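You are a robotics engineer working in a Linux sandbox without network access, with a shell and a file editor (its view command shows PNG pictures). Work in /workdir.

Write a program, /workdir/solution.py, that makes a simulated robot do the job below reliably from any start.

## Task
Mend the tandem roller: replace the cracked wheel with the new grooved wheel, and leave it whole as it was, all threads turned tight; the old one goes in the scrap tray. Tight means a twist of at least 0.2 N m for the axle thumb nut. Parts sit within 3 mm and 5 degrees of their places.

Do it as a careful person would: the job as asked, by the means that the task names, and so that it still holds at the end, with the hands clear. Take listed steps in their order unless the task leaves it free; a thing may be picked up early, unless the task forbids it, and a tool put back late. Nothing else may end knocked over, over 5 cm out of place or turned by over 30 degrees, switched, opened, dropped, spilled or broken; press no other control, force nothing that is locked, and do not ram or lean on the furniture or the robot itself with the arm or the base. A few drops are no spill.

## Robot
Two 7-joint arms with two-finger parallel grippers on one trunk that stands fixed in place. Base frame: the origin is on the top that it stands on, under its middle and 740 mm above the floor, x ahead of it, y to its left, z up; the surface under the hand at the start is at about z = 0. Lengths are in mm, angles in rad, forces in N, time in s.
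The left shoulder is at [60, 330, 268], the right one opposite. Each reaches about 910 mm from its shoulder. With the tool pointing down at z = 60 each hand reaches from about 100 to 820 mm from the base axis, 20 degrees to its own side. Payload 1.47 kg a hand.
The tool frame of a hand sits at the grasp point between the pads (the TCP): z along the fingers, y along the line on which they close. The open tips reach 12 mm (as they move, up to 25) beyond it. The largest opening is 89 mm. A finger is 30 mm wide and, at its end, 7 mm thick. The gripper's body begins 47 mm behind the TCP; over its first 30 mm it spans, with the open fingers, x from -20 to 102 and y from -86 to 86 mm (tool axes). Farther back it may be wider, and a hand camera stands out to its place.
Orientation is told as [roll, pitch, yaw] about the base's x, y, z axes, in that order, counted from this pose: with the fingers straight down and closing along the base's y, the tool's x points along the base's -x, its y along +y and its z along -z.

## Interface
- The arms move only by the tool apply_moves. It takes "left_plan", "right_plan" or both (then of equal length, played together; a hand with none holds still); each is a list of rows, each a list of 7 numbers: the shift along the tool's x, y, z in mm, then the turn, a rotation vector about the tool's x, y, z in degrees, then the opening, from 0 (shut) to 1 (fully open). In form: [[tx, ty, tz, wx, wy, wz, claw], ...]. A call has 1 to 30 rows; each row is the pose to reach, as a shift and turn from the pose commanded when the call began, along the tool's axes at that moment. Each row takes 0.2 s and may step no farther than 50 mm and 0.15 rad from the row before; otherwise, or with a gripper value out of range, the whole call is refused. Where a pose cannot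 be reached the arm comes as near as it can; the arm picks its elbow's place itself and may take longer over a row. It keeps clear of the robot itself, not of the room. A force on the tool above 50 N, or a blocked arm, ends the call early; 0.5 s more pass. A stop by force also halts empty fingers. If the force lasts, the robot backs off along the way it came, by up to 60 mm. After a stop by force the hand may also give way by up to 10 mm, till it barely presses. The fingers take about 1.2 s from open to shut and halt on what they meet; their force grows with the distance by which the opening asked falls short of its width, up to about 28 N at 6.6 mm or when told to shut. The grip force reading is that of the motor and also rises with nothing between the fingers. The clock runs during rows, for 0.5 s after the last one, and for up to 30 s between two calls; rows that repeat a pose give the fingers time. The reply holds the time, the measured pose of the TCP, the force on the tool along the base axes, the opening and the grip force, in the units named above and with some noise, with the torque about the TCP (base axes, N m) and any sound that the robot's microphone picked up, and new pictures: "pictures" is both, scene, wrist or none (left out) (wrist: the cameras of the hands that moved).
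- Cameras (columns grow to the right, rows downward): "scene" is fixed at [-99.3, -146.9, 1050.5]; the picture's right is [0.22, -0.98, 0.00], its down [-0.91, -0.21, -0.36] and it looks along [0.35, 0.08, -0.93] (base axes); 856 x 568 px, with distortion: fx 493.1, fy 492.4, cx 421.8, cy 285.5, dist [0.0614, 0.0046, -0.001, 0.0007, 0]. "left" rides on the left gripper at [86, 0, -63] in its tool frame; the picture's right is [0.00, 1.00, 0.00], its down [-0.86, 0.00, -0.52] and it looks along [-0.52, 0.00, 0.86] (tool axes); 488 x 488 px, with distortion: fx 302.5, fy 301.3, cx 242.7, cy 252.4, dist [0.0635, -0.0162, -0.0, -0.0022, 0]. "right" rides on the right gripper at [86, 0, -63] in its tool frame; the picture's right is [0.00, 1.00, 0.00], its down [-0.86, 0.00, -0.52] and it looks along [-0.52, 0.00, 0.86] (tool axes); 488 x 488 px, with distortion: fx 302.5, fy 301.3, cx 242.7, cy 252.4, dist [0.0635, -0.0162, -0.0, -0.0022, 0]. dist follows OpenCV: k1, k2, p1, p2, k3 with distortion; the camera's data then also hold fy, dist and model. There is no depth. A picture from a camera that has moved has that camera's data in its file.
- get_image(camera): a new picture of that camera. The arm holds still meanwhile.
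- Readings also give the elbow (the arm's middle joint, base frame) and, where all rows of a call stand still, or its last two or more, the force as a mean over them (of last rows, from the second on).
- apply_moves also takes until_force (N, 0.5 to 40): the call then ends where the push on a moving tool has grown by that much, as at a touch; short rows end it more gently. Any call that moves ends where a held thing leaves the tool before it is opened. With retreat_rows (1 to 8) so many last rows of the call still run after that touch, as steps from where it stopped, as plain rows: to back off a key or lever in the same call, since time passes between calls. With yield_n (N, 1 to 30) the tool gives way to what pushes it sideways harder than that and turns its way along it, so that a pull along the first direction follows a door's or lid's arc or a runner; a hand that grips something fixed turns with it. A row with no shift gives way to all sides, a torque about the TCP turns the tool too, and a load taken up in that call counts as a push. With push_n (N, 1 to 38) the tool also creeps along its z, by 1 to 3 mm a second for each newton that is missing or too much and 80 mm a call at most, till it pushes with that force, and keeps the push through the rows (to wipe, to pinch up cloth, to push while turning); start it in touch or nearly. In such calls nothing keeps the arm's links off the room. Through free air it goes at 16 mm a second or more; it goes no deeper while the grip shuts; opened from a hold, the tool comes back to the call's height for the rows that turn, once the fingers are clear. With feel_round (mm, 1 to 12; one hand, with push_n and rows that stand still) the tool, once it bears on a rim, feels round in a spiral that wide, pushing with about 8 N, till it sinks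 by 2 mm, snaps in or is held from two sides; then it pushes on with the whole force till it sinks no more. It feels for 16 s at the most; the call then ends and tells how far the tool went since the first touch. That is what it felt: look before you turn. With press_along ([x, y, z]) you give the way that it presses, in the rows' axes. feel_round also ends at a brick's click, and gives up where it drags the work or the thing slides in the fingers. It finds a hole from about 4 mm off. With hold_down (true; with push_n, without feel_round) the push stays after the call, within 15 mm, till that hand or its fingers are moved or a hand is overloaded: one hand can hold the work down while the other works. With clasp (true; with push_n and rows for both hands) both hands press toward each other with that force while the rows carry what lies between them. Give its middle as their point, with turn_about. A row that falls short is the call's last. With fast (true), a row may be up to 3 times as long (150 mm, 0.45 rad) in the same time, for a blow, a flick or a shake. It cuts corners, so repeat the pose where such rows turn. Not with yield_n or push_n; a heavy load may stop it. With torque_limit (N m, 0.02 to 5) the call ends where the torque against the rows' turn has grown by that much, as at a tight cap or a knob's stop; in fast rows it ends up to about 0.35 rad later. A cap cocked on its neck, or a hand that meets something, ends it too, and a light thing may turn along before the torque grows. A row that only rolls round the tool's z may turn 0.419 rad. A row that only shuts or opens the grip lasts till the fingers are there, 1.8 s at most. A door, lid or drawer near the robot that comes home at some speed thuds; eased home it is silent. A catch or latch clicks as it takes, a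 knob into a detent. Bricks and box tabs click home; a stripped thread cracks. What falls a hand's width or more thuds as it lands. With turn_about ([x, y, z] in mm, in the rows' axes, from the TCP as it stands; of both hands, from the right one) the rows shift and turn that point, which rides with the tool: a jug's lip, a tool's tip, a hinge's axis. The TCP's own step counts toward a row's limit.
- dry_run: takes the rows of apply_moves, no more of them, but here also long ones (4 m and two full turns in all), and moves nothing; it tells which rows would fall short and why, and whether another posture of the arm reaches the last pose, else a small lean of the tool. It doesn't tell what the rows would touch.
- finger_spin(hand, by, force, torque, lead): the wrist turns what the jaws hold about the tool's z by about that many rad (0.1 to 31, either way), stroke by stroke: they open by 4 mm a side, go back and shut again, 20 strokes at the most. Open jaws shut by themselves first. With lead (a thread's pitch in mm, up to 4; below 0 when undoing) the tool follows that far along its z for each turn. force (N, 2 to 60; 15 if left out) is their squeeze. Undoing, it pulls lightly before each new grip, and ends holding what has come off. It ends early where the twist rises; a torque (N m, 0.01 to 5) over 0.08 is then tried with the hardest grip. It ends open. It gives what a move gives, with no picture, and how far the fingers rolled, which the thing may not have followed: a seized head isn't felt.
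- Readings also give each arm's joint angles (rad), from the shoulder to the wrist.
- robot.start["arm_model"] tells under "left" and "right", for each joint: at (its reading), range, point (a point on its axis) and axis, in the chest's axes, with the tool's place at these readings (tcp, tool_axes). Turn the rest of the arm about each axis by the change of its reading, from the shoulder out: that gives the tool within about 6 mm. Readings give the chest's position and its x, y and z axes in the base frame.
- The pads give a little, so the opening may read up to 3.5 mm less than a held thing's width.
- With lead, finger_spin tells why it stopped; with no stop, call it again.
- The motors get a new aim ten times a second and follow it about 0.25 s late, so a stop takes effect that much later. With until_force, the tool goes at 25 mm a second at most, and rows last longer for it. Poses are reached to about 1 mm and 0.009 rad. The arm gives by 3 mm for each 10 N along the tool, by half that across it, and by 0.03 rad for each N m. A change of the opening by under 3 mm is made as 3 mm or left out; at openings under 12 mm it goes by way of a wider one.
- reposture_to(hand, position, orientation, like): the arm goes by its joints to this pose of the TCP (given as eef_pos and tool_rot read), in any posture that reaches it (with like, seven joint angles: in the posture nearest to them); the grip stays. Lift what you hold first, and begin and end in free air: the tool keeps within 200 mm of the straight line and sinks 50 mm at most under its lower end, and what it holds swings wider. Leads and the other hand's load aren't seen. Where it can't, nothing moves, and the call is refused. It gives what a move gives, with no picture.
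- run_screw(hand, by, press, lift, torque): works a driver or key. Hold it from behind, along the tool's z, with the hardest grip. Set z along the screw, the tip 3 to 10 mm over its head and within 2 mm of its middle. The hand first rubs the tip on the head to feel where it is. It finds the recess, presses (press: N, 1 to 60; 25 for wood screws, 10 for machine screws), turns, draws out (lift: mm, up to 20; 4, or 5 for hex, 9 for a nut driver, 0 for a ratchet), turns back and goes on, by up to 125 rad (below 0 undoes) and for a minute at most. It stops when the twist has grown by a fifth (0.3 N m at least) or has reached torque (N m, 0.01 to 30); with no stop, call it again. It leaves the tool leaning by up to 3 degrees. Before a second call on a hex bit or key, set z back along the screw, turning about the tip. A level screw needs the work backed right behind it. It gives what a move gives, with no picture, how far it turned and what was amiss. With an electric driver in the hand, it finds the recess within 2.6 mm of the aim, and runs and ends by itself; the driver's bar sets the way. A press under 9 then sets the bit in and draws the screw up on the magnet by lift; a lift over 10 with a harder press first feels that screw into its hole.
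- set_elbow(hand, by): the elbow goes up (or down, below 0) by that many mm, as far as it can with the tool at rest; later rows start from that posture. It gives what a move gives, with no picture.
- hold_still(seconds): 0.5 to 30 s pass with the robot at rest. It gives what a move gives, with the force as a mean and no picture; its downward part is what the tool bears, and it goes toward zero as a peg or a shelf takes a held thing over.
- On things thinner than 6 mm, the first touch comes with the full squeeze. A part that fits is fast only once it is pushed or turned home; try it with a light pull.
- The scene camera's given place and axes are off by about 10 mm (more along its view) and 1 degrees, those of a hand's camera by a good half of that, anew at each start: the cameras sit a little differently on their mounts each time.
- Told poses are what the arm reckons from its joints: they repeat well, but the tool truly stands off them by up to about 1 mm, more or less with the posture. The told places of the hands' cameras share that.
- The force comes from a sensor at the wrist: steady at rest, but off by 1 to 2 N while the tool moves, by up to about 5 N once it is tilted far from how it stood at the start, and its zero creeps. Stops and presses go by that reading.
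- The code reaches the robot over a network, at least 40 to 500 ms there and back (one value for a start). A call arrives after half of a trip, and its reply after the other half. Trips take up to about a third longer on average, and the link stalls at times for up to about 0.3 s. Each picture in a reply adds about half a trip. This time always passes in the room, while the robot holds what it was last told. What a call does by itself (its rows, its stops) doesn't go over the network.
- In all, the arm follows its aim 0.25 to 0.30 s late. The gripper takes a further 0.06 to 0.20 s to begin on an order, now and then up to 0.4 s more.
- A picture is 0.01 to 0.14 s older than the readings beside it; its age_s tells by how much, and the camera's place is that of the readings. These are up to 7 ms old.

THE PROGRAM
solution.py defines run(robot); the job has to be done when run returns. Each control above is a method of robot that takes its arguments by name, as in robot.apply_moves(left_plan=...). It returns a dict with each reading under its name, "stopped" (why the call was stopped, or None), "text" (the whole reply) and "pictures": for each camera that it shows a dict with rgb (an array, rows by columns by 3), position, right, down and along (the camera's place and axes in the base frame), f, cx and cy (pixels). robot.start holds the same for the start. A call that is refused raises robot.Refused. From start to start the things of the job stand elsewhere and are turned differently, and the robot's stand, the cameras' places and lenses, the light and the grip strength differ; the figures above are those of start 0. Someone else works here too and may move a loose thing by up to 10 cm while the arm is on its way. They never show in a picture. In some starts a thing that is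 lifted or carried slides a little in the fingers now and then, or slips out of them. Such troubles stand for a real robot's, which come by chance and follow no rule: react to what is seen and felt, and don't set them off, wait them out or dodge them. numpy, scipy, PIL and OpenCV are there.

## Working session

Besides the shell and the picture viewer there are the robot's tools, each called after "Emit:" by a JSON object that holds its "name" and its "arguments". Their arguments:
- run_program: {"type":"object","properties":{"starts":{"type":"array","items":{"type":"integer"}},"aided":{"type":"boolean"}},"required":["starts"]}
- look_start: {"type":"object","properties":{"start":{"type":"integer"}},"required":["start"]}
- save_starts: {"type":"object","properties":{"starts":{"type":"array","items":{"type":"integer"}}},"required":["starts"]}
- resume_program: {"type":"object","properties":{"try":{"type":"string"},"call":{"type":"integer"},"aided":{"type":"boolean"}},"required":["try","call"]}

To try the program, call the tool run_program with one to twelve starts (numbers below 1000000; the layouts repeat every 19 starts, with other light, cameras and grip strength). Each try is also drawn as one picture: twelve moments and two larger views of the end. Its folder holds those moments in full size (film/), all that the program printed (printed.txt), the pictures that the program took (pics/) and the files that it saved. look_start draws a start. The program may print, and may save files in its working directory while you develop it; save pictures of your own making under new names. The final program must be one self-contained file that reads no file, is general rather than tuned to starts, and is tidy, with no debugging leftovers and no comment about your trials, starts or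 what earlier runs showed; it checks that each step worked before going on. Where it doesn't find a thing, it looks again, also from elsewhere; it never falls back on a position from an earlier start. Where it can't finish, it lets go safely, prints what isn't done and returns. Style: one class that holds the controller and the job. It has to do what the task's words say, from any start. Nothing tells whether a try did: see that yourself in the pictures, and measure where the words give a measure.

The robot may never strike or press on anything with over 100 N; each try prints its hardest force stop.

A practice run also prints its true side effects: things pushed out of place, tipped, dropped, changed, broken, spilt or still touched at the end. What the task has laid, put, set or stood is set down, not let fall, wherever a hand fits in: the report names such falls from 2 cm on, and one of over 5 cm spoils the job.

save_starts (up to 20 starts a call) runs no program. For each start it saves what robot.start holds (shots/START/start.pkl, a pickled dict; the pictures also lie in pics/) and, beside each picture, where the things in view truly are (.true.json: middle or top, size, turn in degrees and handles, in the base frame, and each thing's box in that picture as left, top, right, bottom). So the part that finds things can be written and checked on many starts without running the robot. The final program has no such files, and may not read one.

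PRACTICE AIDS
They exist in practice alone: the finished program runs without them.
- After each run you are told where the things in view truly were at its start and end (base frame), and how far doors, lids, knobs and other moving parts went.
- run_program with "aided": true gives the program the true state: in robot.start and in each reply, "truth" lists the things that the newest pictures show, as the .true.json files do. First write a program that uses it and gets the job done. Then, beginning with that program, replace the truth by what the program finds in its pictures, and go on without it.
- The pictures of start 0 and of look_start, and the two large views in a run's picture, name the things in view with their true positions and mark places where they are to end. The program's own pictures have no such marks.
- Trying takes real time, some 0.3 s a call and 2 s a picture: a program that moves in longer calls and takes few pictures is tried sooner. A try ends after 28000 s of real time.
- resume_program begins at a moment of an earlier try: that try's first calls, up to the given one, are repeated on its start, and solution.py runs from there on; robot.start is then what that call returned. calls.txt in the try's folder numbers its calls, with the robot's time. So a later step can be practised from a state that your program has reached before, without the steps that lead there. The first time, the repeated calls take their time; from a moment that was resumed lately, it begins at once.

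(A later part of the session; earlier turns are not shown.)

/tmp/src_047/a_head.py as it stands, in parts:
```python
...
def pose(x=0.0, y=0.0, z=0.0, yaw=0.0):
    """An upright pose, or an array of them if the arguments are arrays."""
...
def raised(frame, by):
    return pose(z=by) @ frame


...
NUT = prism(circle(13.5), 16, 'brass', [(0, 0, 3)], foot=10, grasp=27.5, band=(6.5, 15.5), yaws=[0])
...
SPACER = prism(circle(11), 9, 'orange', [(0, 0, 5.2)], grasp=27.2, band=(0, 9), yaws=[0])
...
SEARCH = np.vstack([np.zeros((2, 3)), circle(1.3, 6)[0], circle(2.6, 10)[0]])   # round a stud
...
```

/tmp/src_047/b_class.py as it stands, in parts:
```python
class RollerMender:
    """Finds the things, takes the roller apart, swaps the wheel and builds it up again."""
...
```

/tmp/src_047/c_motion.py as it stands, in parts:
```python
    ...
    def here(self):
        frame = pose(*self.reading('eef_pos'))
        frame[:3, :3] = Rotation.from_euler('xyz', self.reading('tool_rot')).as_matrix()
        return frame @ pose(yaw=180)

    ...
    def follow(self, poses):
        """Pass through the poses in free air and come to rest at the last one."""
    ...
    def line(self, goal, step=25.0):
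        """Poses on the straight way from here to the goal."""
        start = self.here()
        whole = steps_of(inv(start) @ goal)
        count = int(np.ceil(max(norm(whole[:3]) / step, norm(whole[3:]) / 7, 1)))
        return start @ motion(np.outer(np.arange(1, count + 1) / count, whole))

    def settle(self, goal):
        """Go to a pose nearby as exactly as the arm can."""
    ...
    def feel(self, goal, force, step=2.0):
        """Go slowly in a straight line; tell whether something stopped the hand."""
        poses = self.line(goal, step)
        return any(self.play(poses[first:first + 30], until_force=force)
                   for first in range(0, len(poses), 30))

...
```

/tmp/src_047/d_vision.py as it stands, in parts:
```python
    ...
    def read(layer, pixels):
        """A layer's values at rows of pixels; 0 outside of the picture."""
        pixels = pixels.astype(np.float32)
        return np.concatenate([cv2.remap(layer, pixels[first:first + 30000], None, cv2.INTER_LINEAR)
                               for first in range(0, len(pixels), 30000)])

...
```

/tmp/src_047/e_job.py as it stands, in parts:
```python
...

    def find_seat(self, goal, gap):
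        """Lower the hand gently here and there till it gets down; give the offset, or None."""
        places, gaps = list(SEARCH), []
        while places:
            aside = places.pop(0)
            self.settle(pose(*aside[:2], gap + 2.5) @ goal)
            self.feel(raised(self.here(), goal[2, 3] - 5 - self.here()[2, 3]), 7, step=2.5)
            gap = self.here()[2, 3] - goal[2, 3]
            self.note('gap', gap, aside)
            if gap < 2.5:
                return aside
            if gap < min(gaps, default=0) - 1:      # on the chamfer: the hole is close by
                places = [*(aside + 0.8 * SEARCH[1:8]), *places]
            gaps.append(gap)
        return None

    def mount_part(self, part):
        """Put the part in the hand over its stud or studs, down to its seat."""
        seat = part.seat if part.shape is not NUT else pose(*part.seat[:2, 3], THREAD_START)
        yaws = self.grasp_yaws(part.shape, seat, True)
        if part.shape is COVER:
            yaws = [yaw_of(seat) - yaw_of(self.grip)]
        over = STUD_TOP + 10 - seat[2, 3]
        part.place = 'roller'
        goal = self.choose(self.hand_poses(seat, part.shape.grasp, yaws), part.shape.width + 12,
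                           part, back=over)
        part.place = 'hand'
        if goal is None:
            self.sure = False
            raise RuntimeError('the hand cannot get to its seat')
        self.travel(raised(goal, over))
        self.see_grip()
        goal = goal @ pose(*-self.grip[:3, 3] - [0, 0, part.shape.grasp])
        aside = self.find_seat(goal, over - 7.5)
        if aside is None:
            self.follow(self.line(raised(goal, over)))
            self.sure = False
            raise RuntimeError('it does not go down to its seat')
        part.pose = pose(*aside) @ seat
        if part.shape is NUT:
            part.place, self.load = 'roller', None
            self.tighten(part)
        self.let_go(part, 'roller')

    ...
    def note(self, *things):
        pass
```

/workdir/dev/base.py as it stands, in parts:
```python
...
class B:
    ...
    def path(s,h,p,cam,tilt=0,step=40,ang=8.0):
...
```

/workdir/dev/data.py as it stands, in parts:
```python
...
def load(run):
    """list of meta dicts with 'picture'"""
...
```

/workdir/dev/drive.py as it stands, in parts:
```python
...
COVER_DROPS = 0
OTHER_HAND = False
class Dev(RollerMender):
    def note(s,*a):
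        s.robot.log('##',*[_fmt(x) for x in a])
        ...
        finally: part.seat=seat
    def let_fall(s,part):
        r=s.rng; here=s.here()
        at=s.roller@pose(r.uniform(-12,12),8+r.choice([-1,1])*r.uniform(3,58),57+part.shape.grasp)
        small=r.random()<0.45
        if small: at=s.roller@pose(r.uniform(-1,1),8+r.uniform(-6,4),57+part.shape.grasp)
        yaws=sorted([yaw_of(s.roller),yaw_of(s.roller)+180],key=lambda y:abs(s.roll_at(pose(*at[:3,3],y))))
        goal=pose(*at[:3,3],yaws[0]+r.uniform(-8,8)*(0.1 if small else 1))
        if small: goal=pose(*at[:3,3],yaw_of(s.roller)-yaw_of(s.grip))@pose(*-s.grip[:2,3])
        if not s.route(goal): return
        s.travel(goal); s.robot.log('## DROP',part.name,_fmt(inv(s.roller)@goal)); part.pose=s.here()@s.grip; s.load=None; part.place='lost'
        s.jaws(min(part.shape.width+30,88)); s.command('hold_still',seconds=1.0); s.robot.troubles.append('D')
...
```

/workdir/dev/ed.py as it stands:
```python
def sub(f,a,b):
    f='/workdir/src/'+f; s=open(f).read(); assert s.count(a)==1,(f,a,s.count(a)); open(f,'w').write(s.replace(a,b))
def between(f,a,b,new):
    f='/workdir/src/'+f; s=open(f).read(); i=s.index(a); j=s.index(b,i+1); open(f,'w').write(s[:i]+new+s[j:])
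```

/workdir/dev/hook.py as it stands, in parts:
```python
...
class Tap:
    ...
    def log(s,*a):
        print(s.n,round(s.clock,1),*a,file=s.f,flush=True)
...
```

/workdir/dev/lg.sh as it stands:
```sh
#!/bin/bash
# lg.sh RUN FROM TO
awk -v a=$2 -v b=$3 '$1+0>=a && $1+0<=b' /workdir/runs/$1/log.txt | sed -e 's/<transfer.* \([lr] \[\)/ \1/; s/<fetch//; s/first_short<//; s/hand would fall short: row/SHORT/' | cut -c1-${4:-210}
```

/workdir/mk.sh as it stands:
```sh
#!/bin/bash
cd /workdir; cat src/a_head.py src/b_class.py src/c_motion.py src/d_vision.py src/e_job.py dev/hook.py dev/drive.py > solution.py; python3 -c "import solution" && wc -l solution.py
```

Emit:
{"name": "run_program", "arguments": {"starts": [20003,31417,42671,53908,64230,75561,86794,98125,109356,120587,131919,143250]}}

```text
start 20003: the program ran to its end; ended at 705 s after 471 calls; force stops 0; side effects: none; picture: runs/048_start20003/film.png
truly, at the start (base frame, mm): grooved wheel middle [227.0, -111.0, 7.0], turned -144.0 degrees; grooved wheel middle [589.0, -65.0, 13.0], turned 0.0 degrees; carriage cover middle [550.0, -57.0, 34.0], turned 0.0 degrees; axle thumb nut middle [511.0, -65.0, 45.0], turned 0.0 degrees; axle thumb nut middle [589.0, -65.0, 45.0], turned 0.0 degrees; cracked wheel middle [511.0, -65.0, 13.0], turned 0.0 degrees; scrap tray top [850.0, -80.0, 4.0], turned 0.0 degrees; leaflet middle [584.0, 171.0, 133.0], turned -4.0 degrees; tandem roller carriage middle [550.0, -57.0, 24.0], turned 0.0 degrees
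truly, at the end (base frame, mm): grooved wheel middle [511.0, -65.0, 13.0], turned 148.0 degrees; grooved wheel middle [589.0, -65.0, 13.0], turned -1.0 degrees; carriage cover middle [550.0, -57.0, 33.0], turned 0.0 degrees; axle thumb nut middle [511.0, -65.0, 45.0], turned 84.0 degrees; axle thumb nut middle [589.0, -65.0, 45.0], turned 31.0 degrees; cracked wheel middle [848.0, -78.0, 11.0], turned -175.0 degrees; scrap tray top [847.0, -79.0, 4.0], turned 0.0 degrees; short offcut middle [796.0, 555.0, 422.0], turned 178.0 degrees
The roller is mended, and the cracked wheel lies in the scrap tray.
133:thumb :it left the fingers tw0.33 tw0.36

start 31417: the program ran to its end; ended at 703 s after 463 calls; force stops 0; side effects: none; picture: runs/048_start31417/film.png
truly, at the start (base frame, mm): grooved wheel middle [323.0, 131.0, 7.0], turned -101.0 degrees; grooved wheel middle [235.0, -189.0, 13.0], turned -90.0 degrees; carriage cover middle [243.0, -150.0, 34.0], turned -90.0 degrees; axle thumb nut middle [235.0, -111.0, 45.0], turned -90.0 degrees; axle thumb nut middle [235.0, -189.0, 45.0], turned -90.0 degrees; cracked wheel middle [235.0, -111.0, 13.0], turned -90.0 degrees; leaflet middle [561.0, -165.0, 133.0], turned -87.0 degrees; scrap tray middle [220.0, -450.0, 15.0], turned -90.0 degrees; tandem roller carriage middle [243.0, -150.0, 24.0], turned -90.0 degrees
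truly, at the end (base frame, mm): grooved wheel middle [236.0, -111.0, 13.0], turned -56.0 degrees; grooved wheel middle [235.0, -190.0, 13.0], turned -91.0 degrees; carriage cover middle [243.0, -150.0, 33.0], turned -91.0 degrees; axle thumb nut middle [235.0, -111.0, 45.0], turned -77.0 degrees; axle thumb nut middle [235.0, -189.0, 45.0], turned -41.0 degrees; cracked wheel middle [220.0, -463.0, 11.0], turned -89.0 degrees; scrap tray top [220.0, -450.0, 4.0], turned -90.0 degrees
The roller is mended, and the cracked wheel lies in the scrap tray.
tw0.34 tw0.30

start 42671: the program ran to its end; ended at 743 s after 452 calls; force stops 0; side effects: none; picture: runs/048_start42671/film.png
truly, at the start (base frame, mm): grooved wheel middle [429.0, 26.0, 7.0], turned 86.0 degrees; grooved wheel middle [589.0, -65.0, 13.0], turned 0.0 degrees; carriage cover middle [550.0, -57.0, 34.0], turned 0.0 degrees; axle thumb nut middle [511.0, -65.0, 45.0], turned 0.0 degrees; axle thumb nut middle [589.0, -65.0, 45.0], turned 0.0 degrees; cracked wheel middle [511.0, -65.0, 13.0], turned 0.0 degrees; scrap tray top [850.0, -80.0, 4.0], turned 0.0 degrees; leaflet middle [610.0, 181.0, 133.0], turned -4.0 degrees; tandem roller carriage middle [550.0, -57.0, 24.0], turned 0.0 degrees
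truly, at the end (base frame, mm): grooved wheel middle [511.0, -65.0, 13.0], turned 12.0 degrees; grooved wheel middle [589.0, -65.0, 13.0], turned 0.0 degrees; carriage cover middle [550.0, -57.0, 33.0], turned 0.0 degrees; axle thumb nut middle [511.0, -65.0, 45.0], turned 68.0 degrees; axle thumb nut middle [589.0, -65.0, 45.0], turned 31.0 degrees; cracked wheel middle [849.0, -78.0, 11.0], turned -166.0 degrees; scrap tray top [848.0, -80.0, 4.0], turned 0.0 degrees; short offcut middle [796.0, 555.0, 422.0], turned 178.0 degrees; short offcut middle [784.0, 620.0, 422.0], turned 179.0 degrees
The roller is mended, and the cracked wheel lies in the scrap tray.
tw0.35 tw0.31

start 53908: the program ran to its end; ended at 1134 s after 727 calls; force stops 0; side effects: none; picture: runs/048_start53908/film.png
truly, at the start (base frame, mm): grooved wheel middle [296.0, 436.0, 7.0], turned 127.0 degrees; grooved wheel middle [185.0, 211.0, 13.0], turned -90.0 degrees; carriage cover middle [193.0, 250.0, 34.0], turned -90.0 degrees; axle thumb nut middle [185.0, 289.0, 45.0], turned -90.0 degrees; axle thumb nut middle [185.0, 211.0, 45.0], turned -90.0 degrees; cracked wheel middle [185.0, 289.0, 13.0], turned -90.0 degrees; scrap tray top [170.0, -50.0, 4.0], turned -90.0 degrees; leaflet middle [523.0, 240.0, 133.0], turned -97.0 degrees; short offcut middle [805.0, 4.0, 422.0], turned 88.0 degrees; scrap tray middle [170.0, -50.0, 15.0], turned -90.0 degrees; tandem roller carriage middle [193.0, 250.0, 24.0], turned -90.0 degrees; short offcut middle [870.0, 16.0, 422.0], turned 89.0 degrees
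truly, at the end (base frame, mm): grooved wheel middle [185.0, 290.0, 13.0], turned 104.0 degrees; grooved wheel middle [185.0, 211.0, 13.0], turned -91.0 degrees; carriage cover middle [194.0, 250.0, 33.0], turned -91.0 degrees; axle thumb nut middle [185.0, 289.0, 45.0], turned -134.0 degrees; axle thumb nut middle [185.0, 211.0, 45.0], turned -148.0 degrees; cracked wheel middle [170.0, -50.0, 11.0], turned -90.0 degrees; scrap tray top [170.0, -50.0, 4.0], turned -90.0 degrees; leaflet middle [523.0, 240.0, 133.0], turned -97.0 degrees
The roller is mended, and the cracked wheel lies in the scrap tray.
tw0.29 tw0.35

start 64230: the program ran to its end; ended at 742 s after 452 calls; force stops 0; side effects: none; picture: runs/048_start64230/film.png
truly, at the start (base frame, mm): grooved wheel middle [323.0, 131.0, 7.0], turned -101.0 degrees; grooved wheel middle [235.0, -189.0, 13.0], turned -90.0 degrees; carriage cover middle [243.0, -150.0, 34.0], turned -90.0 degrees; axle thumb nut middle [235.0, -111.0, 45.0], turned -90.0 degrees; axle thumb nut middle [235.0, -189.0, 45.0], turned -90.0 degrees; cracked wheel middle [235.0, -111.0, 13.0], turned -90.0 degrees; leaflet middle [561.0, -165.0, 133.0], turned -87.0 degrees; scrap tray middle [220.0, -450.0, 15.0], turned -90.0 degrees; tandem roller carriage middle [243.0, -150.0, 24.0], turned -90.0 degrees
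truly, at the end (base frame, mm): grooved wheel middle [235.0, -111.0, 13.0], turned -57.0 degrees; grooved wheel middle [235.0, -189.0, 13.0], turned -92.0 degrees; carriage cover middle [243.0, -151.0, 33.0], turned -91.0 degrees; axle thumb nut middle [235.0, -111.0, 45.0], turned 114.0 degrees; axle thumb nut middle [235.0, -189.0, 45.0], turned -41.0 degrees; cracked wheel middle [219.0, -462.0, 11.0], turned -89.0 degrees; scrap tray top [220.0, -450.0, 4.0], turned -90.0 degrees
The roller is mended, and the cracked wheel lies in the scrap tray.
tw0.31 tw0.32

start 75561: the program ran to its end; ended at 764 s after 536 calls; force stops 0; side effects: none; picture: runs/048_start75561/film.png
truly, at the start (base frame, mm): grooved wheel middle [659.0, -30.0, 7.0], turned 15.0 degrees; grooved wheel middle [511.0, 65.0, 13.0], turned 180.0 degrees; carriage cover middle [550.0, 57.0, 34.0], turned 180.0 degrees; axle thumb nut middle [589.0, 65.0, 45.0], turned 180.0 degrees; axle thumb nut middle [511.0, 65.0, 45.0], turned 180.0 degrees; cracked wheel middle [589.0, 65.0, 13.0], turned 180.0 degrees; scrap tray top [250.0, 80.0, 4.0], turned 180.0 degrees; leaflet middle [686.0, -231.0, 133.0], turned -180.0 degrees; scrap tray middle [250.0, 80.0, 15.0], turned 180.0 degrees; tandem roller carriage middle [550.0, 57.0, 24.0], turned 180.0 degrees
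truly, at the end (base frame, mm): grooved wheel middle [589.0, 65.0, 13.0], turned -44.0 degrees; grooved wheel middle [511.0, 65.0, 13.0], turned 180.0 degrees; carriage cover middle [549.0, 57.0, 33.0], turned 180.0 degrees; axle thumb nut middle [589.0, 65.0, 45.0], turned -156.0 degrees; axle thumb nut middle [511.0, 65.0, 45.0], turned -43.0 degrees; cracked wheel middle [249.0, 81.0, 11.0], turned 6.0 degrees; scrap tray top [250.0, 80.0, 4.0], turned 180.0 degrees; short offcut middle [304.0, -555.0, 422.0], turned -2.0 degrees
The roller is mended, and the cracked wheel lies in the scrap tray.
236:cracke:it left the fingers p 331:cover:the fingers did not close on it tw0.31 p p p p tw0.32

start 86794: the program ran to its end; ended at 927 s after 588 calls; force stops 0; side effects: none; picture: runs/048_start86794/film.png
truly, at the start (base frame, mm): grooved wheel middle [269.0, 237.0, 7.0], turned 64.0 degrees; grooved wheel middle [185.0, 61.0, 13.0], turned -90.0 degrees; carriage cover middle [193.0, 100.0, 34.0], turned -90.0 degrees; axle thumb nut middle [185.0, 139.0, 45.0], turned -90.0 degrees; axle thumb nut middle [185.0, 61.0, 45.0], turned -90.0 degrees; cracked wheel middle [185.0, 139.0, 13.0], turned -90.0 degrees; scrap tray top [170.0, -200.0, 4.0], turned -90.0 degrees; leaflet middle [517.0, 10.0, 133.0], turned -89.0 degrees; short offcut middle [805.0, -146.0, 422.0], turned 88.0 degrees; tandem roller carriage middle [193.0, 100.0, 24.0], turned -90.0 degrees; short offcut middle [870.0, -134.0, 422.0], turned 89.0 degrees
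truly, at the end (base frame, mm): grooved wheel middle [186.0, 140.0, 13.0], turned 58.0 degrees; grooved wheel middle [185.0, 61.0, 13.0], turned -90.0 degrees; carriage cover middle [194.0, 100.0, 33.0], turned -90.0 degrees; axle thumb nut middle [185.0, 140.0, 45.0], turned -180.0 degrees; axle thumb nut middle [185.0, 62.0, 45.0], turned -100.0 degrees; cracked wheel middle [158.0, -210.0, 11.0], turned 146.0 degrees; scrap tray top [158.0, -209.0, 4.0], turned -84.0 degrees; short offcut middle [805.0, -146.0, 422.0], turned 88.0 degrees
The roller is mended, and the cracked wheel lies in the scrap tray.
198:cover:it left the fingers 254:cracke:it left the fingers 362:cover:it left the fingers 400:cover:the fingers did not close on it tw0.35 tw0.35

start 98125: the program ran to its end; ended at 966 s after 516 calls; force stops 0; side effects: none; picture: runs/048_start98125/film.png
truly, at the start (base frame, mm): grooved wheel middle [66.0, 173.0, 7.0], turned 85.0 degrees; grooved wheel middle [185.0, 61.0, 13.0], turned -90.0 degrees; carriage cover middle [193.0, 100.0, 34.0], turned -90.0 degrees; axle thumb nut middle [185.0, 139.0, 45.0], turned -90.0 degrees; axle thumb nut middle [185.0, 61.0, 45.0], turned -90.0 degrees; cracked wheel middle [185.0, 139.0, 13.0], turned -90.0 degrees; scrap tray top [170.0, -200.0, 4.0], turned -90.0 degrees; leaflet middle [535.0, 32.0, 133.0], turned -81.0 degrees; tandem roller carriage middle [193.0, 100.0, 24.0], turned -90.0 degrees
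truly, at the end (base frame, mm): grooved wheel middle [185.0, 139.0, 13.0], turned 158.0 degrees; grooved wheel middle [185.0, 61.0, 13.0], turned -90.0 degrees; carriage cover middle [192.0, 100.0, 33.0], turned -90.0 degrees; axle thumb nut middle [185.0, 139.0, 45.0], turned -55.0 degrees; axle thumb nut middle [185.0, 61.0, 45.0], turned -68.0 degrees; cracked wheel middle [170.0, -202.0, 11.0], turned -91.0 degrees; scrap tray top [170.0, -200.0, 4.0], turned -90.0 degrees
The roller is mended, and the cracked wheel lies in the scrap tray.
p tw0.39 412:thumb :the fingers did not close on it tw0.33

start 109356: the program ran to its end; ended at 758 s after 502 calls; force stops 0; side effects: none; picture: runs/048_start109356/film.png
truly, at the start (base frame, mm): grooved wheel middle [703.0, 144.0, 7.0], turned 60.0 degrees; grooved wheel middle [511.0, 65.0, 13.0], turned 180.0 degrees; carriage cover middle [550.0, 57.0, 34.0], turned 180.0 degrees; axle thumb nut middle [589.0, 65.0, 45.0], turned 180.0 degrees; axle thumb nut middle [511.0, 65.0, 45.0], turned 180.0 degrees; cracked wheel middle [589.0, 65.0, 13.0], turned 180.0 degrees; leaflet middle [648.0, -177.0, 133.0], turned 164.0 degrees; tandem roller carriage middle [550.0, 57.0, 24.0], turned 180.0 degrees; scrap tray middle [250.0, 80.0, 15.0], turned 180.0 degrees
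truly, at the end (base frame, mm): grooved wheel middle [589.0, 65.0, 13.0], turned 131.0 degrees; grooved wheel middle [511.0, 65.0, 13.0], turned 179.0 degrees; carriage cover middle [549.0, 57.0, 33.0], turned 180.0 degrees; axle thumb nut middle [589.0, 65.0, 45.0], turned -158.0 degrees; axle thumb nut middle [511.0, 65.0, 45.0], turned -35.0 degrees; cracked wheel middle [248.0, 78.0, 11.0], turned 0.0 degrees; scrap tray top [250.0, 80.0, 4.0], turned 180.0 degrees; short offcut middle [304.0, -555.0, 422.0], turned -2.0 degrees
The roller is mended, and the cracked wheel lies in the scrap tray.
273:new wh:it left the fingers tw0.31 tw0.37

start 120587: the program ran to its end; ended at 935 s after 518 calls; force stops 0; side effects: none; picture: runs/048_start120587/film.png
truly, at the start (base frame, mm): grooved wheel middle [729.0, -6.0, 7.0], turned -125.0 degrees; spacer collar middle [589.0, 65.0, 25.0], turned 180.0 degrees; grooved wheel middle [511.0, 65.0, 13.0], turned 180.0 degrees; spacer collar middle [511.0, 65.0, 25.0], turned 180.0 degrees; carriage cover middle [550.0, 57.0, 34.0], turned 180.0 degrees; axle thumb nut middle [589.0, 65.0, 45.0], turned 180.0 degrees; axle thumb nut middle [511.0, 65.0, 45.0], turned 180.0 degrees; cracked wheel middle [589.0, 65.0, 13.0], turned 180.0 degrees; scrap tray top [250.0, 80.0, 4.0], turned 180.0 degrees; tandem roller carriage middle [550.0, 57.0, 24.0], turned 180.0 degrees; leaflet middle [660.0, -200.0, 133.0], turned 167.0 degrees; scrap tray middle [250.0, 80.0, 15.0], turned 180.0 degrees
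truly, at the end (base frame, mm): grooved wheel middle [589.0, 64.0, 13.0], turned -155.0 degrees; grooved wheel middle [511.0, 64.0, 13.0], turned 180.0 degrees; carriage cover middle [550.0, 56.0, 33.0], turned -180.0 degrees; axle thumb nut middle [589.0, 64.0, 45.0], turned -160.0 degrees; axle thumb nut middle [511.0, 64.0, 45.0], turned 126.0 degrees; cracked wheel middle [250.0, 77.0, 11.0], turned 0.0 degrees; scrap tray top [250.0, 80.0, 4.0], turned 180.0 degrees; short offcut middle [304.0, -555.0, 422.0], turned -2.0 degrees
The roller is mended, and the cracked wheel lies in the scrap tray.
tw0.28 p tw0.29

start 131919: the program ran to its end; ended at 958 s after 604 calls; force stops 0; side effects: none; picture: runs/048_start131919/film.png
truly, at the start (base frame, mm): grooved wheel middle [269.0, 237.0, 7.0], turned 64.0 degrees; grooved wheel middle [185.0, 61.0, 13.0], turned -90.0 degrees; carriage cover middle [193.0, 100.0, 34.0], turned -90.0 degrees; axle thumb nut middle [185.0, 139.0, 45.0], turned -90.0 degrees; axle thumb nut middle [185.0, 61.0, 45.0], turned -90.0 degrees; cracked wheel middle [185.0, 139.0, 13.0], turned -90.0 degrees; scrap tray top [170.0, -200.0, 4.0], turned -90.0 degrees; leaflet middle [517.0, 10.0, 133.0], turned -89.0 degrees; tandem roller carriage middle [193.0, 100.0, 24.0], turned -90.0 degrees; scrap tray middle [170.0, -200.0, 15.0], turned -90.0 degrees
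truly, at the end (base frame, mm): grooved wheel middle [185.0, 139.0, 13.0], turned 55.0 degrees; grooved wheel middle [185.0, 61.0, 13.0], turned -91.0 degrees; carriage cover middle [193.0, 100.0, 33.0], turned -91.0 degrees; axle thumb nut middle [185.0, 139.0, 45.0], turned 1.0 degrees; axle thumb nut middle [185.0, 61.0, 45.0], turned -68.0 degrees; cracked wheel middle [170.0, -187.0, 11.0], turned -90.0 degrees; scrap tray top [170.0, -200.0, 4.0], turned -90.0 degrees
The roller is mended, and the cracked wheel lies in the scrap tray.
p p p p p p p p p p p p p p p p p p 387:cover:it does not go down to its seat p p tw0.31 tw0.30

start 143250: the program ran to its end; ended at 741 s after 510 calls; force stops 0; side effects: none; picture: runs/048_start143250/film.png
truly, at the start (base frame, mm): grooved wheel middle [66.0, 173.0, 7.0], turned 85.0 degrees; grooved wheel middle [185.0, 61.0, 13.0], turned -90.0 degrees; carriage cover middle [193.0, 100.0, 34.0], turned -90.0 degrees; axle thumb nut middle [185.0, 139.0, 45.0], turned -90.0 degrees; axle thumb nut middle [185.0, 61.0, 45.0], turned -90.0 degrees; cracked wheel middle [185.0, 139.0, 13.0], turned -90.0 degrees; scrap tray top [170.0, -200.0, 4.0], turned -90.0 degrees; leaflet middle [535.0, 32.0, 133.0], turned -81.0 degrees; tandem roller carriage middle [193.0, 100.0, 24.0], turned -90.0 degrees
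truly, at the end (base frame, mm): grooved wheel middle [185.0, 139.0, 13.0], turned 151.0 degrees; grooved wheel middle [185.0, 61.0, 13.0], turned -92.0 degrees; carriage cover middle [193.0, 100.0, 33.0], turned -90.0 degrees; axle thumb nut middle [185.0, 139.0, 45.0], turned -55.0 degrees; axle thumb nut middle [185.0, 61.0, 45.0], turned -90.0 degrees; cracked wheel middle [170.0, -201.0, 11.0], turned -89.0 degrees; scrap tray top [170.0, -200.0, 4.0], turned -90.0 degrees
The roller is mended, and the cracked wheel lies in the scrap tray.
tw0.32 p p p p tw0.31
```

```bash
cd /workdir; dev/lg.sh 048_start86794 246 300 200 | grep -v " dry "
```

```text
246 387.1 apply_ jaws<close_on<take<step_with l [187.3, 139.0, 31.2] yaw 0.4 lean 0.2 F [1.7, -1.4, -0.2] Tz 0.02 w 47.9 g 27.0 q [0.8, -0.4, 0.3, 3.1, 0.2, 0.4, 0.8]
246 387.1 ## hold cracked wheel
247 391.3 apply_ feel<take<step_with<step_with l [187.1, 139.1, 81.1] yaw 0.4 lean 0.2 F [-0.1, 0.2, -0.6] Tz 0.01 w 47.9 g 27.0 q [0.8, -0.6, 0.2, 3.1, 0.2, 0.7, 0.8]
250 393.8 apply_ follow<travel<leave_roller<scrap l [286.9, 140.4, 81.0] yaw 0.4 lean 0.1 F [0.0, 0.2, -0.6] Tz 0.02 w 47.9 g 27.4 q [0.6, -0.3, 0.1, 2.8, 0.1, 0.6, 0.7]
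253 398.0 apply_ follow<travel<view_tray<scrap l [183.4, -181.5, 127.3] yaw 55.1 lean 0.3 F [0.2, 0.3, -0.2] Tz 0.01 w 0.0 g 12.1 q [0.9, 0.3, 0.4, 2.0, -0.2, 0.9, 2.4] stopped in row 14 (left hand): 
254 399.7 hold_s follow<travel<view_tray<scrap l [183.4, -181.3, 127.1] yaw 55.1 lean 0.3 F [0.0, 0.4, -0.3] Tz 0.01 w 0.0 g 22.4 q [0.9, 0.3, 0.4, 2.0, -0.2, 0.9, 2.4]
254 399.7 ## TROUBLE cracked wheel it left the fingers
255 400.8 apply_ jaws<back_off l [183.4, -181.3, 127.1] yaw 55.1 lean 0.3 F [0.0, 0.2, -0.3] Tz 0.01 w 11.9 g 0.1 q [0.9, 0.3, 0.4, 2.0, -0.2, 0.9, 2.4]
258 402.9 apply_ follow<travel<views_round<locate l [183.3, -181.3, 135.0] yaw 38.4 lean 0.2 F [0.3, 0.3, -0.2] Tz 0.0 w 88.9 g 0.1 q [0.9, 0.3, 0.5, 2.0, -0.2, 0.9, 2.1]
259 402.9 pic left look<look<views_round<locate
262 407.9 apply_ follow<travel<views_round<locate l [182.5, -181.9, 134.9] yaw -76.3 lean 0.1 F [0.1, 0.3, -0.1] Tz 0.01 w 88.9 g 0.0 q [0.6, 0.4, 0.8, 1.9, -0.3, 0.9, 0.2]
263 407.9 pic left look<look<views_round<locate
266 412.9 apply_ follow<travel<views_round<locate l [183.1, -181.5, 134.8] yaw 168.2 lean 0.2 F [0.0, 0.2, -0.1] Tz 0.01 w 88.9 g 0.0 q [0.3, 0.6, 1.1, 1.9, -0.6, 1.1, -1.6]
267 414.7 set_el travel<views_round<locate<step_with l [183.2, -181.6, 135.3] yaw 168.2 lean 0.2 F [-0.1, 0.1, 0.1] Tz 0.01 w 88.9 g 0.1 q [1.0, 0.3, 0.3, 1.9, -0.1, 0.9, -1.9] left hand out of reach,
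268 414.7 pic left look<look<views_round<locate
268 414.7 ## spot brown <225.4 -45.5 13.8 y98.0 l179.2> 1.04 59
271 419.5 apply_ follow<travel<views_round<locate l [225.3, -44.4, 134.1] yaw 178.9 lean 0.2 F [0.4, 0.4, -0.2] Tz 0.01 w 88.9 g 0.0 q [0.9, -0.1, 0.3, 2.4, 0.0, 0.8, -2.0]
272 419.5 pic left look<look<views_round<locate
275 424.5 apply_ follow<travel<views_round<locate l [224.9, -45.8, 135.1] yaw -66.3 lean 0.0 F [0.3, 0.2, -0.2] Tz 0.01 w 88.9 g 0.0 q [0.8, -0.1, 0.4, 2.4, 0.0, 0.8, -0.0]
276 424.5 pic left look<look<views_round<locate
279 429.5 apply_ follow<travel<views_round<locate l [225.9, -45.2, 135.1] yaw 49.0 lean 0.3 F [0.4, 0.3, -0.1] Tz 0.01 w 88.9 g 0.1 q [0.7, -0.1, 0.5, 2.4, 0.0, 0.8, 2.0]
280 429.5 pic left look<look<views_round<locate
280 429.5 ## spot brown <226.5 -46.5 13.3 y-177.1 l179.5> 1.66 54
280 429.5 ## located astray <226.5 -46.4 0.0 y0.4 l0.0>
283 435.0 apply_ follow<travel<approach<take l [226.2, -46.8, 84.7] yaw -6.4 lean 0.5 F [0.1, 0.1, -0.1] Tz 0.0 w 75.6 g 0.1 q [0.7, 0.1, 0.5, 2.4, -0.0, 0.7, 1.1]
284 436.1 apply_ follow<settle<take<step_with l [226.1, -46.1, 75.0] yaw -6.3 lean 0.3 F [0.1, 0.3, 0.0] Tz 0.0 w 75.6 g 0.1 q [0.7, 0.1, 0.5, 2.4, -0.1, 0.6, 1.1]
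285 439.5 apply_ feel<take<step_with<step_with l [226.7, -46.1, 24.3] yaw -6.3 lean 0.3 F [0.3, 0.2, 0.2] Tz 0.01 w 75.6 g 0.0 q [0.8, 0.2, 0.3, 2.5, -0.2, 0.5, 1.2]
286 441.8 apply_ jaws<close_on<take<step_with l [226.7, -46.1, 24.5] yaw -6.3 lean 0.3 F [0.3, 0.0, 0.3] Tz 0.01 w 47.5 g 26.9 q [0.8, 0.2, 0.3, 2.5, -0.2, 0.5, 1.2]
286 441.8 ## hold cracked wheel
287 446.4 apply_ feel<take<step_with<step_with l [226.8, -46.4, 80.9] yaw -6.3 lean 0.3 F [0.2, 0.1, -0.4] Tz 0.0 w 47.5 g 27.7 q [0.8, 0.1, 0.4, 2.4, -0.0, 0.6, 1.1]
290 449.6 apply_ follow<travel<view_tray<scrap l [172.5, -192.9, 127.2] yaw 57.1 lean 0.1 F [0.3, 0.2, -0.6] Tz 0.01 w 47.5 g 26.6 q [1.1, 0.3, 0.3, 1.9, -0.1, 0.9, 2.4]
291 449.6 pic left look<look<view_tray<scrap
291 449.6 ## recognise red <158.5 -209.7 0.0 y94.3 l0.0> 0.67
294 453.1 apply_ follow<travel<lay<scrap l [158.2, -209.4, 73.9] yaw 4.6 lean 0.2 F [0.2, 0.0, -0.4] Tz 0.01 w 47.5 g 27.1 q [1.0, 0.5, 0.4, 1.9, -0.3, 0.8, 1.7]
295 455.7 apply_ feel<lay<scrap<step_with l [158.9, -209.3, 40.5] yaw 4.2 lean 0.2 F [0.3, 0.3, -0.4] Tz 0.01 w 47.5 g 27.5 q [1.0, 0.6, 0.4, 1.9, -0.3, 0.7, 1.7]
296 458.2 apply_ feel<lay<scrap<step_with l [159.2, -210.9, 28.7] yaw 4.2 lean 0.3 F [0.2, 0.0, 0.0] Tz 0.01 w 47.5 g 28.0 q [1.0, 0.6, 0.4, 1.9, -0.3, 0.7, 1.7] stopped in row 9 (left hand): the forc
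297 459.9 apply_ jaws<let_go<lay<scrap l [159.7, -210.2, 28.6] yaw 4.2 lean 0.3 F [0.0, 0.3, -0.3] Tz 0.01 w 54.4 g 0.0 q [1.0, 0.6, 0.4, 1.9, -0.3, 0.7, 1.7]
298 461.4 apply_ follow<let_go<lay<scrap l [159.5, -209.6, 74.0] yaw 4.2 lean 0.3 F [0.3, 0.1, -0.2] Tz 0.0 w 54.4 g 0.1 q [1.0, 0.5, 0.4, 1.9, -0.3, 0.8, 1.6]
```

```bash
cd /workdir && grep "##" runs/048_start131919/log.txt | awk '$1>290 && $1<450' | cut -c1-120; dev/lg.sh 048_start131919 298 318 170 | grep -v " dry "
```

```text
295 462.6 ## hold spacer
300 471.9 ## grip -0.09 0.53 0.67
302 477.6 ## gap 0.10 [0.0, 0.0, 0.0]
308 484.3 ## recognise dark <344.7 20.7 0.0 y-89.6 l0.0> 1.00
312 491.8 ## hold cover
317 497.1 ## grip -0.32 0.37 0.59
320 503.2 ## gap 2.70 [0.0, 0.0, 0.0]
323 507.1 ## gap 2.70 [0.0, 0.0, 0.0]
327 512.1 ## gap 2.70 [1.3, 0.0, 0.0]
330 516.1 ## gap 2.80 [0.65, 1.13, 0.0]
332 518.9 ## gap 2.70 [-0.65, 1.13, 0.0]
334 521.7 ## gap 2.60 [-1.3, 0.0, 0.0]
336 524.6 ## gap 2.90 [-0.65, -1.13, 0.0]
339 528.6 ## gap 2.80 [0.65, -1.13, 0.0]
344 534.9 ## gap 2.60 [2.6, 0.0, 0.0]
349 541.2 ## gap 2.80 [2.1, 1.53, 0.0]
354 547.4 ## gap 2.60 [0.8, 2.47, 0.0]
359 553.6 ## gap 3.10 [-0.8, 2.47, 0.0]
363 558.6 ## gap 5.20 [-2.1, 1.53, 0.0]
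368 565.2 ## gap 2.60 [-2.6, 0.0, 0.0]
373 571.5 ## gap 2.60 [-2.1, -1.53, 0.0]
378 577.8 ## gap 2.60 [-0.8, -2.47, 0.0]
383 584.3 ## gap 2.70 [0.8, -2.47, 0.0]
386 588.2 ## gap 2.50 [2.1, -1.53, 0.0]
387 589.6 ## TROUBLE cover it does not go down to its seat
407 615.4 ## spot dark <340.5 -61.1 7.8 y-169.7 l179.8> 1.56 895
419 631.5 ## spot dark <340.4 -61.0 -0.8 y-91.2 l0.3> 1.81 535
419 631.5 ## located astray <340.4 -61.0 0.0 y-91.2 l0.0>
428 649.1 ## hold cover
433 656.8 ## grip 2.36 0.46 0.81
435 661.8 ## gap 0.90 [0.0, 0.0, 0.0]
441 669.6 ## recognise brass <285.3 139.6 0.0 y0.0 l0.0> 1.00
446 677.7 ## hold thumb nut
299 471.9 apply_ follow<travel<mount_part<mount_part r [184.4, 139.8, 85.9] yaw -0.1 lean 0.1 F [0.0, 0.0, 0.1] Tz 0.01 w 21.1 g 28.2 q [1.3, 0.3, 0.0, 2.2, -0.0, 0.7, 1.
300 471.9 pic right look<look<see_grip<mount_part
300 471.9 ## grip -0.09 0.53 0.67
301 473.5 apply_ follow<settle<find_seat<mount_part r [185.4, 139.3, 80.8] yaw -0.1 lean 0.1 F [0.0, -0.2, 0.1] Tz 0.02 w 21.1 g 28.4 q [1.3, 0.3, 0.0, 2.2, -0.0, 0.7, 1.
302 477.6 apply_ feel<find_seat<mount_part<mount_part r [185.2, 139.4, 47.4] yaw -0.1 lean 0.1 F [-0.2, 0.0, 0.6] Tz 0.01 w 21.1 g 28.8 q [1.3, 0.3, 0.0, 2.2, -0.0, 0.6, 
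302 477.6 ## gap 0.10 [0.0, 0.0, 0.0]
303 478.9 apply_ jaws<let_go<mount_part<mount_part r [185.2, 139.3, 47.3] yaw -0.1 lean 0.1 F [-0.1, 0.1, 0.0] Tz 0.02 w 33.5 g 0.0 q [1.3, 0.3, 0.0, 2.2, -0.0, 0.6, 1.3]
304 480.3 apply_ follow<let_go<mount_part<mount_part r [184.9, 138.9, 92.1] yaw -0.1 lean 0.1 F [-0.1, 0.4, 0.2] Tz 0.01 w 33.5 g 0.1 q [1.3, 0.2, 0.0, 2.2, -0.0, 0.7, 1.
307 484.3 apply_ follow<travel<approach<take r [345.4, 21.2, 84.9] yaw 90.1 lean 0.3 F [0.0, 0.3, -0.1] Tz 0.0 w 73.7 g 0.0 q [0.8, 0.2, 0.1, 2.3, -0.0, 0.7, -0.7]
308 484.3 pic right look<look<approach<take
308 484.3 ## recognise dark <344.7 20.7 0.0 y-89.6 l0.0> 1.00
309 486.4 apply_ follow<settle<take<step_with r [345.4, 20.9, 41.5] yaw 90.1 lean 0.4 F [0.2, 0.1, 0.1] Tz 0.03 w 73.7 g 0.1 q [0.8, 0.3, 0.1, 2.3, -0.0, 0.6, -0.7]
310 487.5 apply_ follow<settle<take<step_with r [344.8, 21.2, 41.8] yaw 90.6 lean 0.5 F [0.2, 0.0, 0.0] Tz 0.02 w 73.7 g 0.1 q [0.8, 0.3, 0.1, 2.3, -0.0, 0.6, -0.7]
311 489.3 apply_ feel<take<step_with<step_with r [344.7, 20.9, 25.1] yaw 90.1 lean 0.3 F [0.0, 0.3, 0.1] Tz 0.01 w 73.7 g 0.0 q [0.8, 0.3, 0.1, 2.3, -0.0, 0.5, -0.7]
312 491.8 apply_ jaws<close_on<take<step_with r [344.6, 20.8, 25.0] yaw 90.1 lean 0.3 F [-0.6, 0.3, 0.7] Tz 0.05 w 46.0 g 27.4 q [0.8, 0.3, 0.1, 2.3, -0.0, 0.5, -0.7]
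312 491.8 ## hold cover
313 494.0 apply_ feel<take<step_with<step_with r [344.9, 20.5, 45.0] yaw 90.1 lean 0.3 F [0.1, -0.2, -1.1] Tz 0.01 w 46.0 g 27.1 q [0.8, 0.3, 0.1, 2.3, -0.0, 0.6, -0.7]
316 497.1 apply_ follow<travel<mount_part<mount_part r [192.3, 100.1, 83.2] yaw 90.0 lean 0.2 F [0.0, 0.1, -1.1] Tz 0.01 w 46.0 g 27.1 q [1.0, 0.2, 0.2, 2.3, -0.1, 0.7, -
317 497.1 pic right look<look<see_grip<mount_part
317 497.1 ## grip -0.32 0.37 0.59
318 498.7 apply_ follow<settle<find_seat<mount_part r [192.3, 99.9, 78.8] yaw 89.5 lean 0.3 F [0.1, -0.2, -1.1] Tz 0.02 w 46.0 g 27.0 q [1.0, 0.2, 0.2, 2.3, -0.1, 0.7, -0
```

```bash
cd /workdir && python3 - <<'EOF'
import glob,collections
D=collections.defaultdict(list); S=collections.defaultdict(list)
for f in sorted(glob.glob('runs/0[2-4]*/log.txt')):
    part=None; seq=[]
    for l in open(f):
        if '## hold' in l: part=l.split('hold ')[1].strip(); seq=[]
        if '## gap' in l:
            g=float(l.split('gap ')[1].split()[0]); seq.append(g)
            if g>=2.5: D[part].append((round(g),f[5:-8]))
            else: S[part].append(g)
for p in D:
    c=collections.Counter(g for g,_ in D[p]); print(p,sorted(c.items()))
    if 'nut' not in p: print('   <7:',collections.Counter(r for g,r in D[p] if g<7))
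import numpy as np
for p in S: print(p,len(S[p]),np.percentile(S[p],[0,2,10,50,90,98,100]).round(1))
EOF
grep -h "## grip" runs/04[0-9]*/log.txt | awk '{print $5,$6,$7}' | python3 -c "
import sys,numpy as np
a=np.loadtxt(sys.stdin); print(len(a)); print(np.percentile(a,[0,1,5,25,50,75,95,99,100],axis=0).round(2))"
```

```text
new wheel [(4, 8), (5, 10), (23, 5), (24, 6)]
   <7: Counter({'046_start1105': 18})
spacer [(7, 3), (8, 1), (9, 3), (10, 1)]
   <7: Counter()
thumb nut [(2, 1), (3, 22), (4, 25), (5, 12)]
cover [(2, 1), (3, 16), (5, 1), (19, 5)]
   <7: Counter({'048_start131919': 18})
new wheel 91 [-0.7 -0.5 -0.3 -0.1  0.2  0.2  0.4]
spacer 91 [-2.  -0.7 -0.4 -0.1  0.1  0.2  0.4]
cover 91 [0.  0.1 0.2 0.5 0.7 0.9 1.3]
thumb nut 182 [-0.9 -0.3 -0.1  0.3  0.5  0.7  2.3]
327
[[-2.39  0.3   0.1 ]
 [-1.74  0.4   0.29]
 [-1.05  0.42  0.5 ]
 [-0.29  0.49  0.74]
 [ 0.1   0.55  0.84]
 [ 0.55  0.6   0.88]
 [ 1.32  0.68  0.95]
 [ 2.89  0.71  0.99]
 [11.54  0.72  1.  ]]
```

```bash
cd /workdir && python3 - <<'EOF'
import sys
sys.path.insert(0,'dev')
from ed import *
between('e_job.py',"    def find_seat(self, goal, gap):","    def mount_part(self, part):",'''    def find_seat(self, goal, over):
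        """Lower the hand gently here and there till it gets down; give the offset, or None."""
        near_enough = 2.5 if self.load.shape is NUT else 6      # the others slide home from there
        places, gaps, gap = list(SEARCH), [], over - 7.5
        while places:
            aside = places.pop(0)
            self.settle(pose(*aside[:2], gap + 2.5) @ goal)
            self.feel(raised(self.here(), goal[2, 3] - 5 - self.here()[2, 3]), 7, step=2.5)
            gap = self.here()[2, 3] - goal[2, 3]
            self.note('gap', gap, aside)
            if gap < near_enough:
                return aside
            if gap < min(gaps, default=0) - 1:      # on the chamfer: the hole is close by
                places = [*(aside + 0.8 * SEARCH[1:8]), *places]
            gaps.append(gap)
        self.settle(raised(goal, gap))
        caught = self.feel(raised(goal, over), 4, step=1)       # never lift the roller by it
        return SEARCH[0] if caught else None

''')
sub('e_job.py','''        aside = self.find_seat(goal, over - 7.5)
        if aside is None:
            self.follow(self.line(raised(goal, over)))
''','''        aside = self.find_seat(goal, over)
        if aside is None:
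''')
EOF
./mk.sh; python3 dev/lint.py; cat dev/x3.py; grep -n "hold thumb\|## gap\|## grip" runs/048_start42671/log.txt | tail -8 | cut -c1-80
```

```text
1706 solution.py
unused methods []
unused globals []
def run(robot):
    t=Tap(robot); t.troubles=[]
    rep=robot.hold_still(seconds=0.5)
    t.start=dict(rep); t.start['arm_model']={'left':{'point':[[60,330,0]]},'right':{'point':[[60,-330,0]]}}; t.start['chest position']=[0,0,268]
    m=RollerMender(t); t.ctl=m; m.hand='right'; m.opening['right']=float(m.reading('width')) if m.reading('width')>30 else 0
    def show(tag): print(tag,_fmt(m.here()),m.reading('joint angles'),m.reading('elbow'),m.reading('force'),[l[:200] for l in m.state['text'].split('\n') if 'reach' in l or 'elbow went' in l])
    def tries():
        h=m.here(); b=m.polar(h)[1]
        for name,g in (('up',raised(h,40)),('back',h@pose(z=40)),('out',pose(40*np.cos(np.radians(b)),40*np.sin(np.radians(b)),10)@h),('upright',raised(h,20)@pitched(-20))):
            print('  ',name,m.first_short(m.line(g,10)))
    show('start'); m.roller=pose(350,-65); m.back_off(); show('backed'); tries()
    v=m.views_round(pose(319,-255),135); show('views %d'%len(v))
    t.done()
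323:294 462.4 ## grip 0.59 0.60 0.87
326:296 467.5 ## gap 0.60 [0.0, 0.0, 0.0]
340:308 482.2 ## hold thumb nut
346:313 487.6 ## grip -0.28 0.56 0.82
349:315 491.5 ## gap -0.10 [0.0, 0.0, 0.0]
408:370 601.0 ## hold thumb nut
414:375 606.4 ## grip -0.32 0.56 0.85
417:377 610.3 ## gap 0.40 [0.0, 0.0, 0.0]
```

```bash
cd /workdir && python3 - <<'EOF'
s=open('dev/drive.py').read()
s=s.replace("OTHER_HAND = False\n","OTHER_HAND = False\nSEAT_FAULTS = True\n")
s=s.replace("    def let_fall(s,part):","""    def find_seat(s,goal,over):
        part=s.load
        if SEAT_FAULTS and not hasattr(part,'faulted'):
            part.faulted=True
            if part is s.nuts[1] or part.shape is SPACER: goal=pose(4.5,4.5)@goal; s.robot.troubles.append('MISS')
            else: goal=raised(goal,-3.6); over+=3.6; s.robot.troubles.append('SLID')
        return RollerMender.find_seat(s,goal,over)
    def let_fall(s,part):""")
open('dev/drive.py','w').write(s)
EOF
./mk.sh
```

```text
1714 solution.py
```

Emit:
{"name": "run_program", "arguments": {"starts": [1,2,14], "aided": true}}

```text
start 1: the program ran to its end; ended at 942 s after 693 calls; force stops 0; side effects: none; picture: runs/049_start1/film.png
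truly, at the start (base frame, mm): grooved wheel middle [679.0, 167.0, 7.0], turned 22.0 degrees; grooved wheel middle [511.0, 65.0, 13.0], turned 180.0 degrees; carriage cover middle [550.0, 57.0, 34.0], turned 180.0 degrees; axle thumb nut middle [589.0, 65.0, 45.0], turned 180.0 degrees; axle thumb nut middle [511.0, 65.0, 45.0], turned 180.0 degrees; cracked wheel middle [589.0, 65.0, 13.0], turned 180.0 degrees; scrap tray top [250.0, 80.0, 4.0], turned 180.0 degrees; scrap tray middle [250.0, 80.0, 15.0], turned 180.0 degrees; tandem roller carriage middle [550.0, 57.0, 24.0], turned 180.0 degrees; leaflet middle [667.0, -162.0, 133.0], turned -175.0 degrees
truly, at the end (base frame, mm): grooved wheel middle [589.0, 64.0, 13.0], turned -41.0 degrees; grooved wheel middle [511.0, 64.0, 13.0], turned -179.0 degrees; carriage cover middle [549.0, 56.0, 33.0], turned 180.0 degrees; axle thumb nut middle [588.0, 64.0, 45.0], turned -141.0 degrees; axle thumb nut middle [510.0, 64.0, 45.0], turned -43.0 degrees; cracked wheel middle [250.0, 78.0, 11.0], turned 0.0 degrees; scrap tray top [250.0, 80.0, 4.0], turned 180.0 degrees; short offcut middle [304.0, -555.0, 422.0], turned -2.0 degrees
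The roller is mended, and the cracked wheel lies in the scrap tray.
SLID p MISS p p p p p p p p p p p p p p p p p p p p p p p p p p p SLID p SLID p p p p p p p

start 2: the program ran to its end; ended at 1052 s after 776 calls; force stops 0; side effects: none; picture: runs/049_start2/film.png
truly, at the start (base frame, mm): grooved wheel middle [269.0, 237.0, 7.0], turned 64.0 degrees; grooved wheel middle [185.0, 61.0, 13.0], turned -90.0 degrees; carriage cover middle [193.0, 100.0, 34.0], turned -90.0 degrees; axle thumb nut middle [185.0, 139.0, 45.0], turned -90.0 degrees; axle thumb nut middle [185.0, 61.0, 45.0], turned -90.0 degrees; cracked wheel middle [185.0, 139.0, 13.0], turned -90.0 degrees; scrap tray top [170.0, -200.0, 4.0], turned -90.0 degrees; leaflet middle [517.0, 10.0, 133.0], turned -89.0 degrees; tandem roller carriage middle [193.0, 100.0, 24.0], turned -90.0 degrees; scrap tray middle [170.0, -200.0, 15.0], turned -90.0 degrees
truly, at the end (base frame, mm): grooved wheel middle [185.0, 139.0, 13.0], turned 57.0 degrees; grooved wheel middle [184.0, 61.0, 13.0], turned -89.0 degrees; carriage cover middle [194.0, 101.0, 33.0], turned -90.0 degrees; axle thumb nut middle [185.0, 139.0, 45.0], turned 155.0 degrees; axle thumb nut middle [185.0, 61.0, 45.0], turned -153.0 degrees; cracked wheel middle [170.0, -198.0, 11.0], turned -90.0 degrees; scrap tray top [170.0, -200.0, 4.0], turned -90.0 degrees
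The roller is mended, and the cracked wheel lies in the scrap tray.
181:thumb :it left the fingers 231:spacer:it left the fingers SLID p MISS p p p p p p p p p p p p p p p p p p p p p p p p p p p p p p p p p p p

start 14: the program ran to its end; ended at 1115 s after 727 calls; force stops 0; side effects: none; picture: runs/049_start14/film.png
truly, at the start (base frame, mm): grooved wheel middle [188.0, -94.0, 7.0], turned -79.0 degrees; grooved wheel middle [389.0, -65.0, 13.0], turned 0.0 degrees; carriage cover middle [350.0, -57.0, 34.0], turned 0.0 degrees; axle thumb nut middle [311.0, -65.0, 45.0], turned 0.0 degrees; axle thumb nut middle [389.0, -65.0, 45.0], turned 0.0 degrees; cracked wheel middle [311.0, -65.0, 13.0], turned 0.0 degrees; scrap tray top [650.0, -80.0, 4.0], turned 0.0 degrees; leaflet middle [481.0, 155.0, 133.0], turned 8.0 degrees; tandem roller carriage middle [350.0, -57.0, 24.0], turned 0.0 degrees; scrap tray middle [650.0, -80.0, 15.0], turned 0.0 degrees
truly, at the end (base frame, mm): grooved wheel middle [311.0, -64.0, 13.0], turned -143.0 degrees; grooved wheel middle [389.0, -65.0, 13.0], turned 0.0 degrees; carriage cover middle [350.0, -57.0, 33.0], turned -1.0 degrees; axle thumb nut middle [311.0, -65.0, 45.0], turned -57.0 degrees; axle thumb nut middle [389.0, -65.0, 45.0], turned 21.0 degrees; cracked wheel middle [639.0, -85.0, 11.0], turned 98.0 degrees; scrap tray top [650.0, -80.0, 4.0], turned 0.0 degrees; short offcut middle [596.0, 555.0, 422.0], turned 178.0 degrees; short offcut middle [584.0, 620.0, 422.0], turned 179.0 degrees
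The roller is mended, and the cracked wheel lies in the scrap tray.
236:cracke:it left the fingers SLID p 287:spacer:it left the fingers 313:spacer:it slid in the fingers MISS p p p p p p p p p p p p p p p p p p p p SLID p SLID p p p p p p tw0.30 MISS p p p
```

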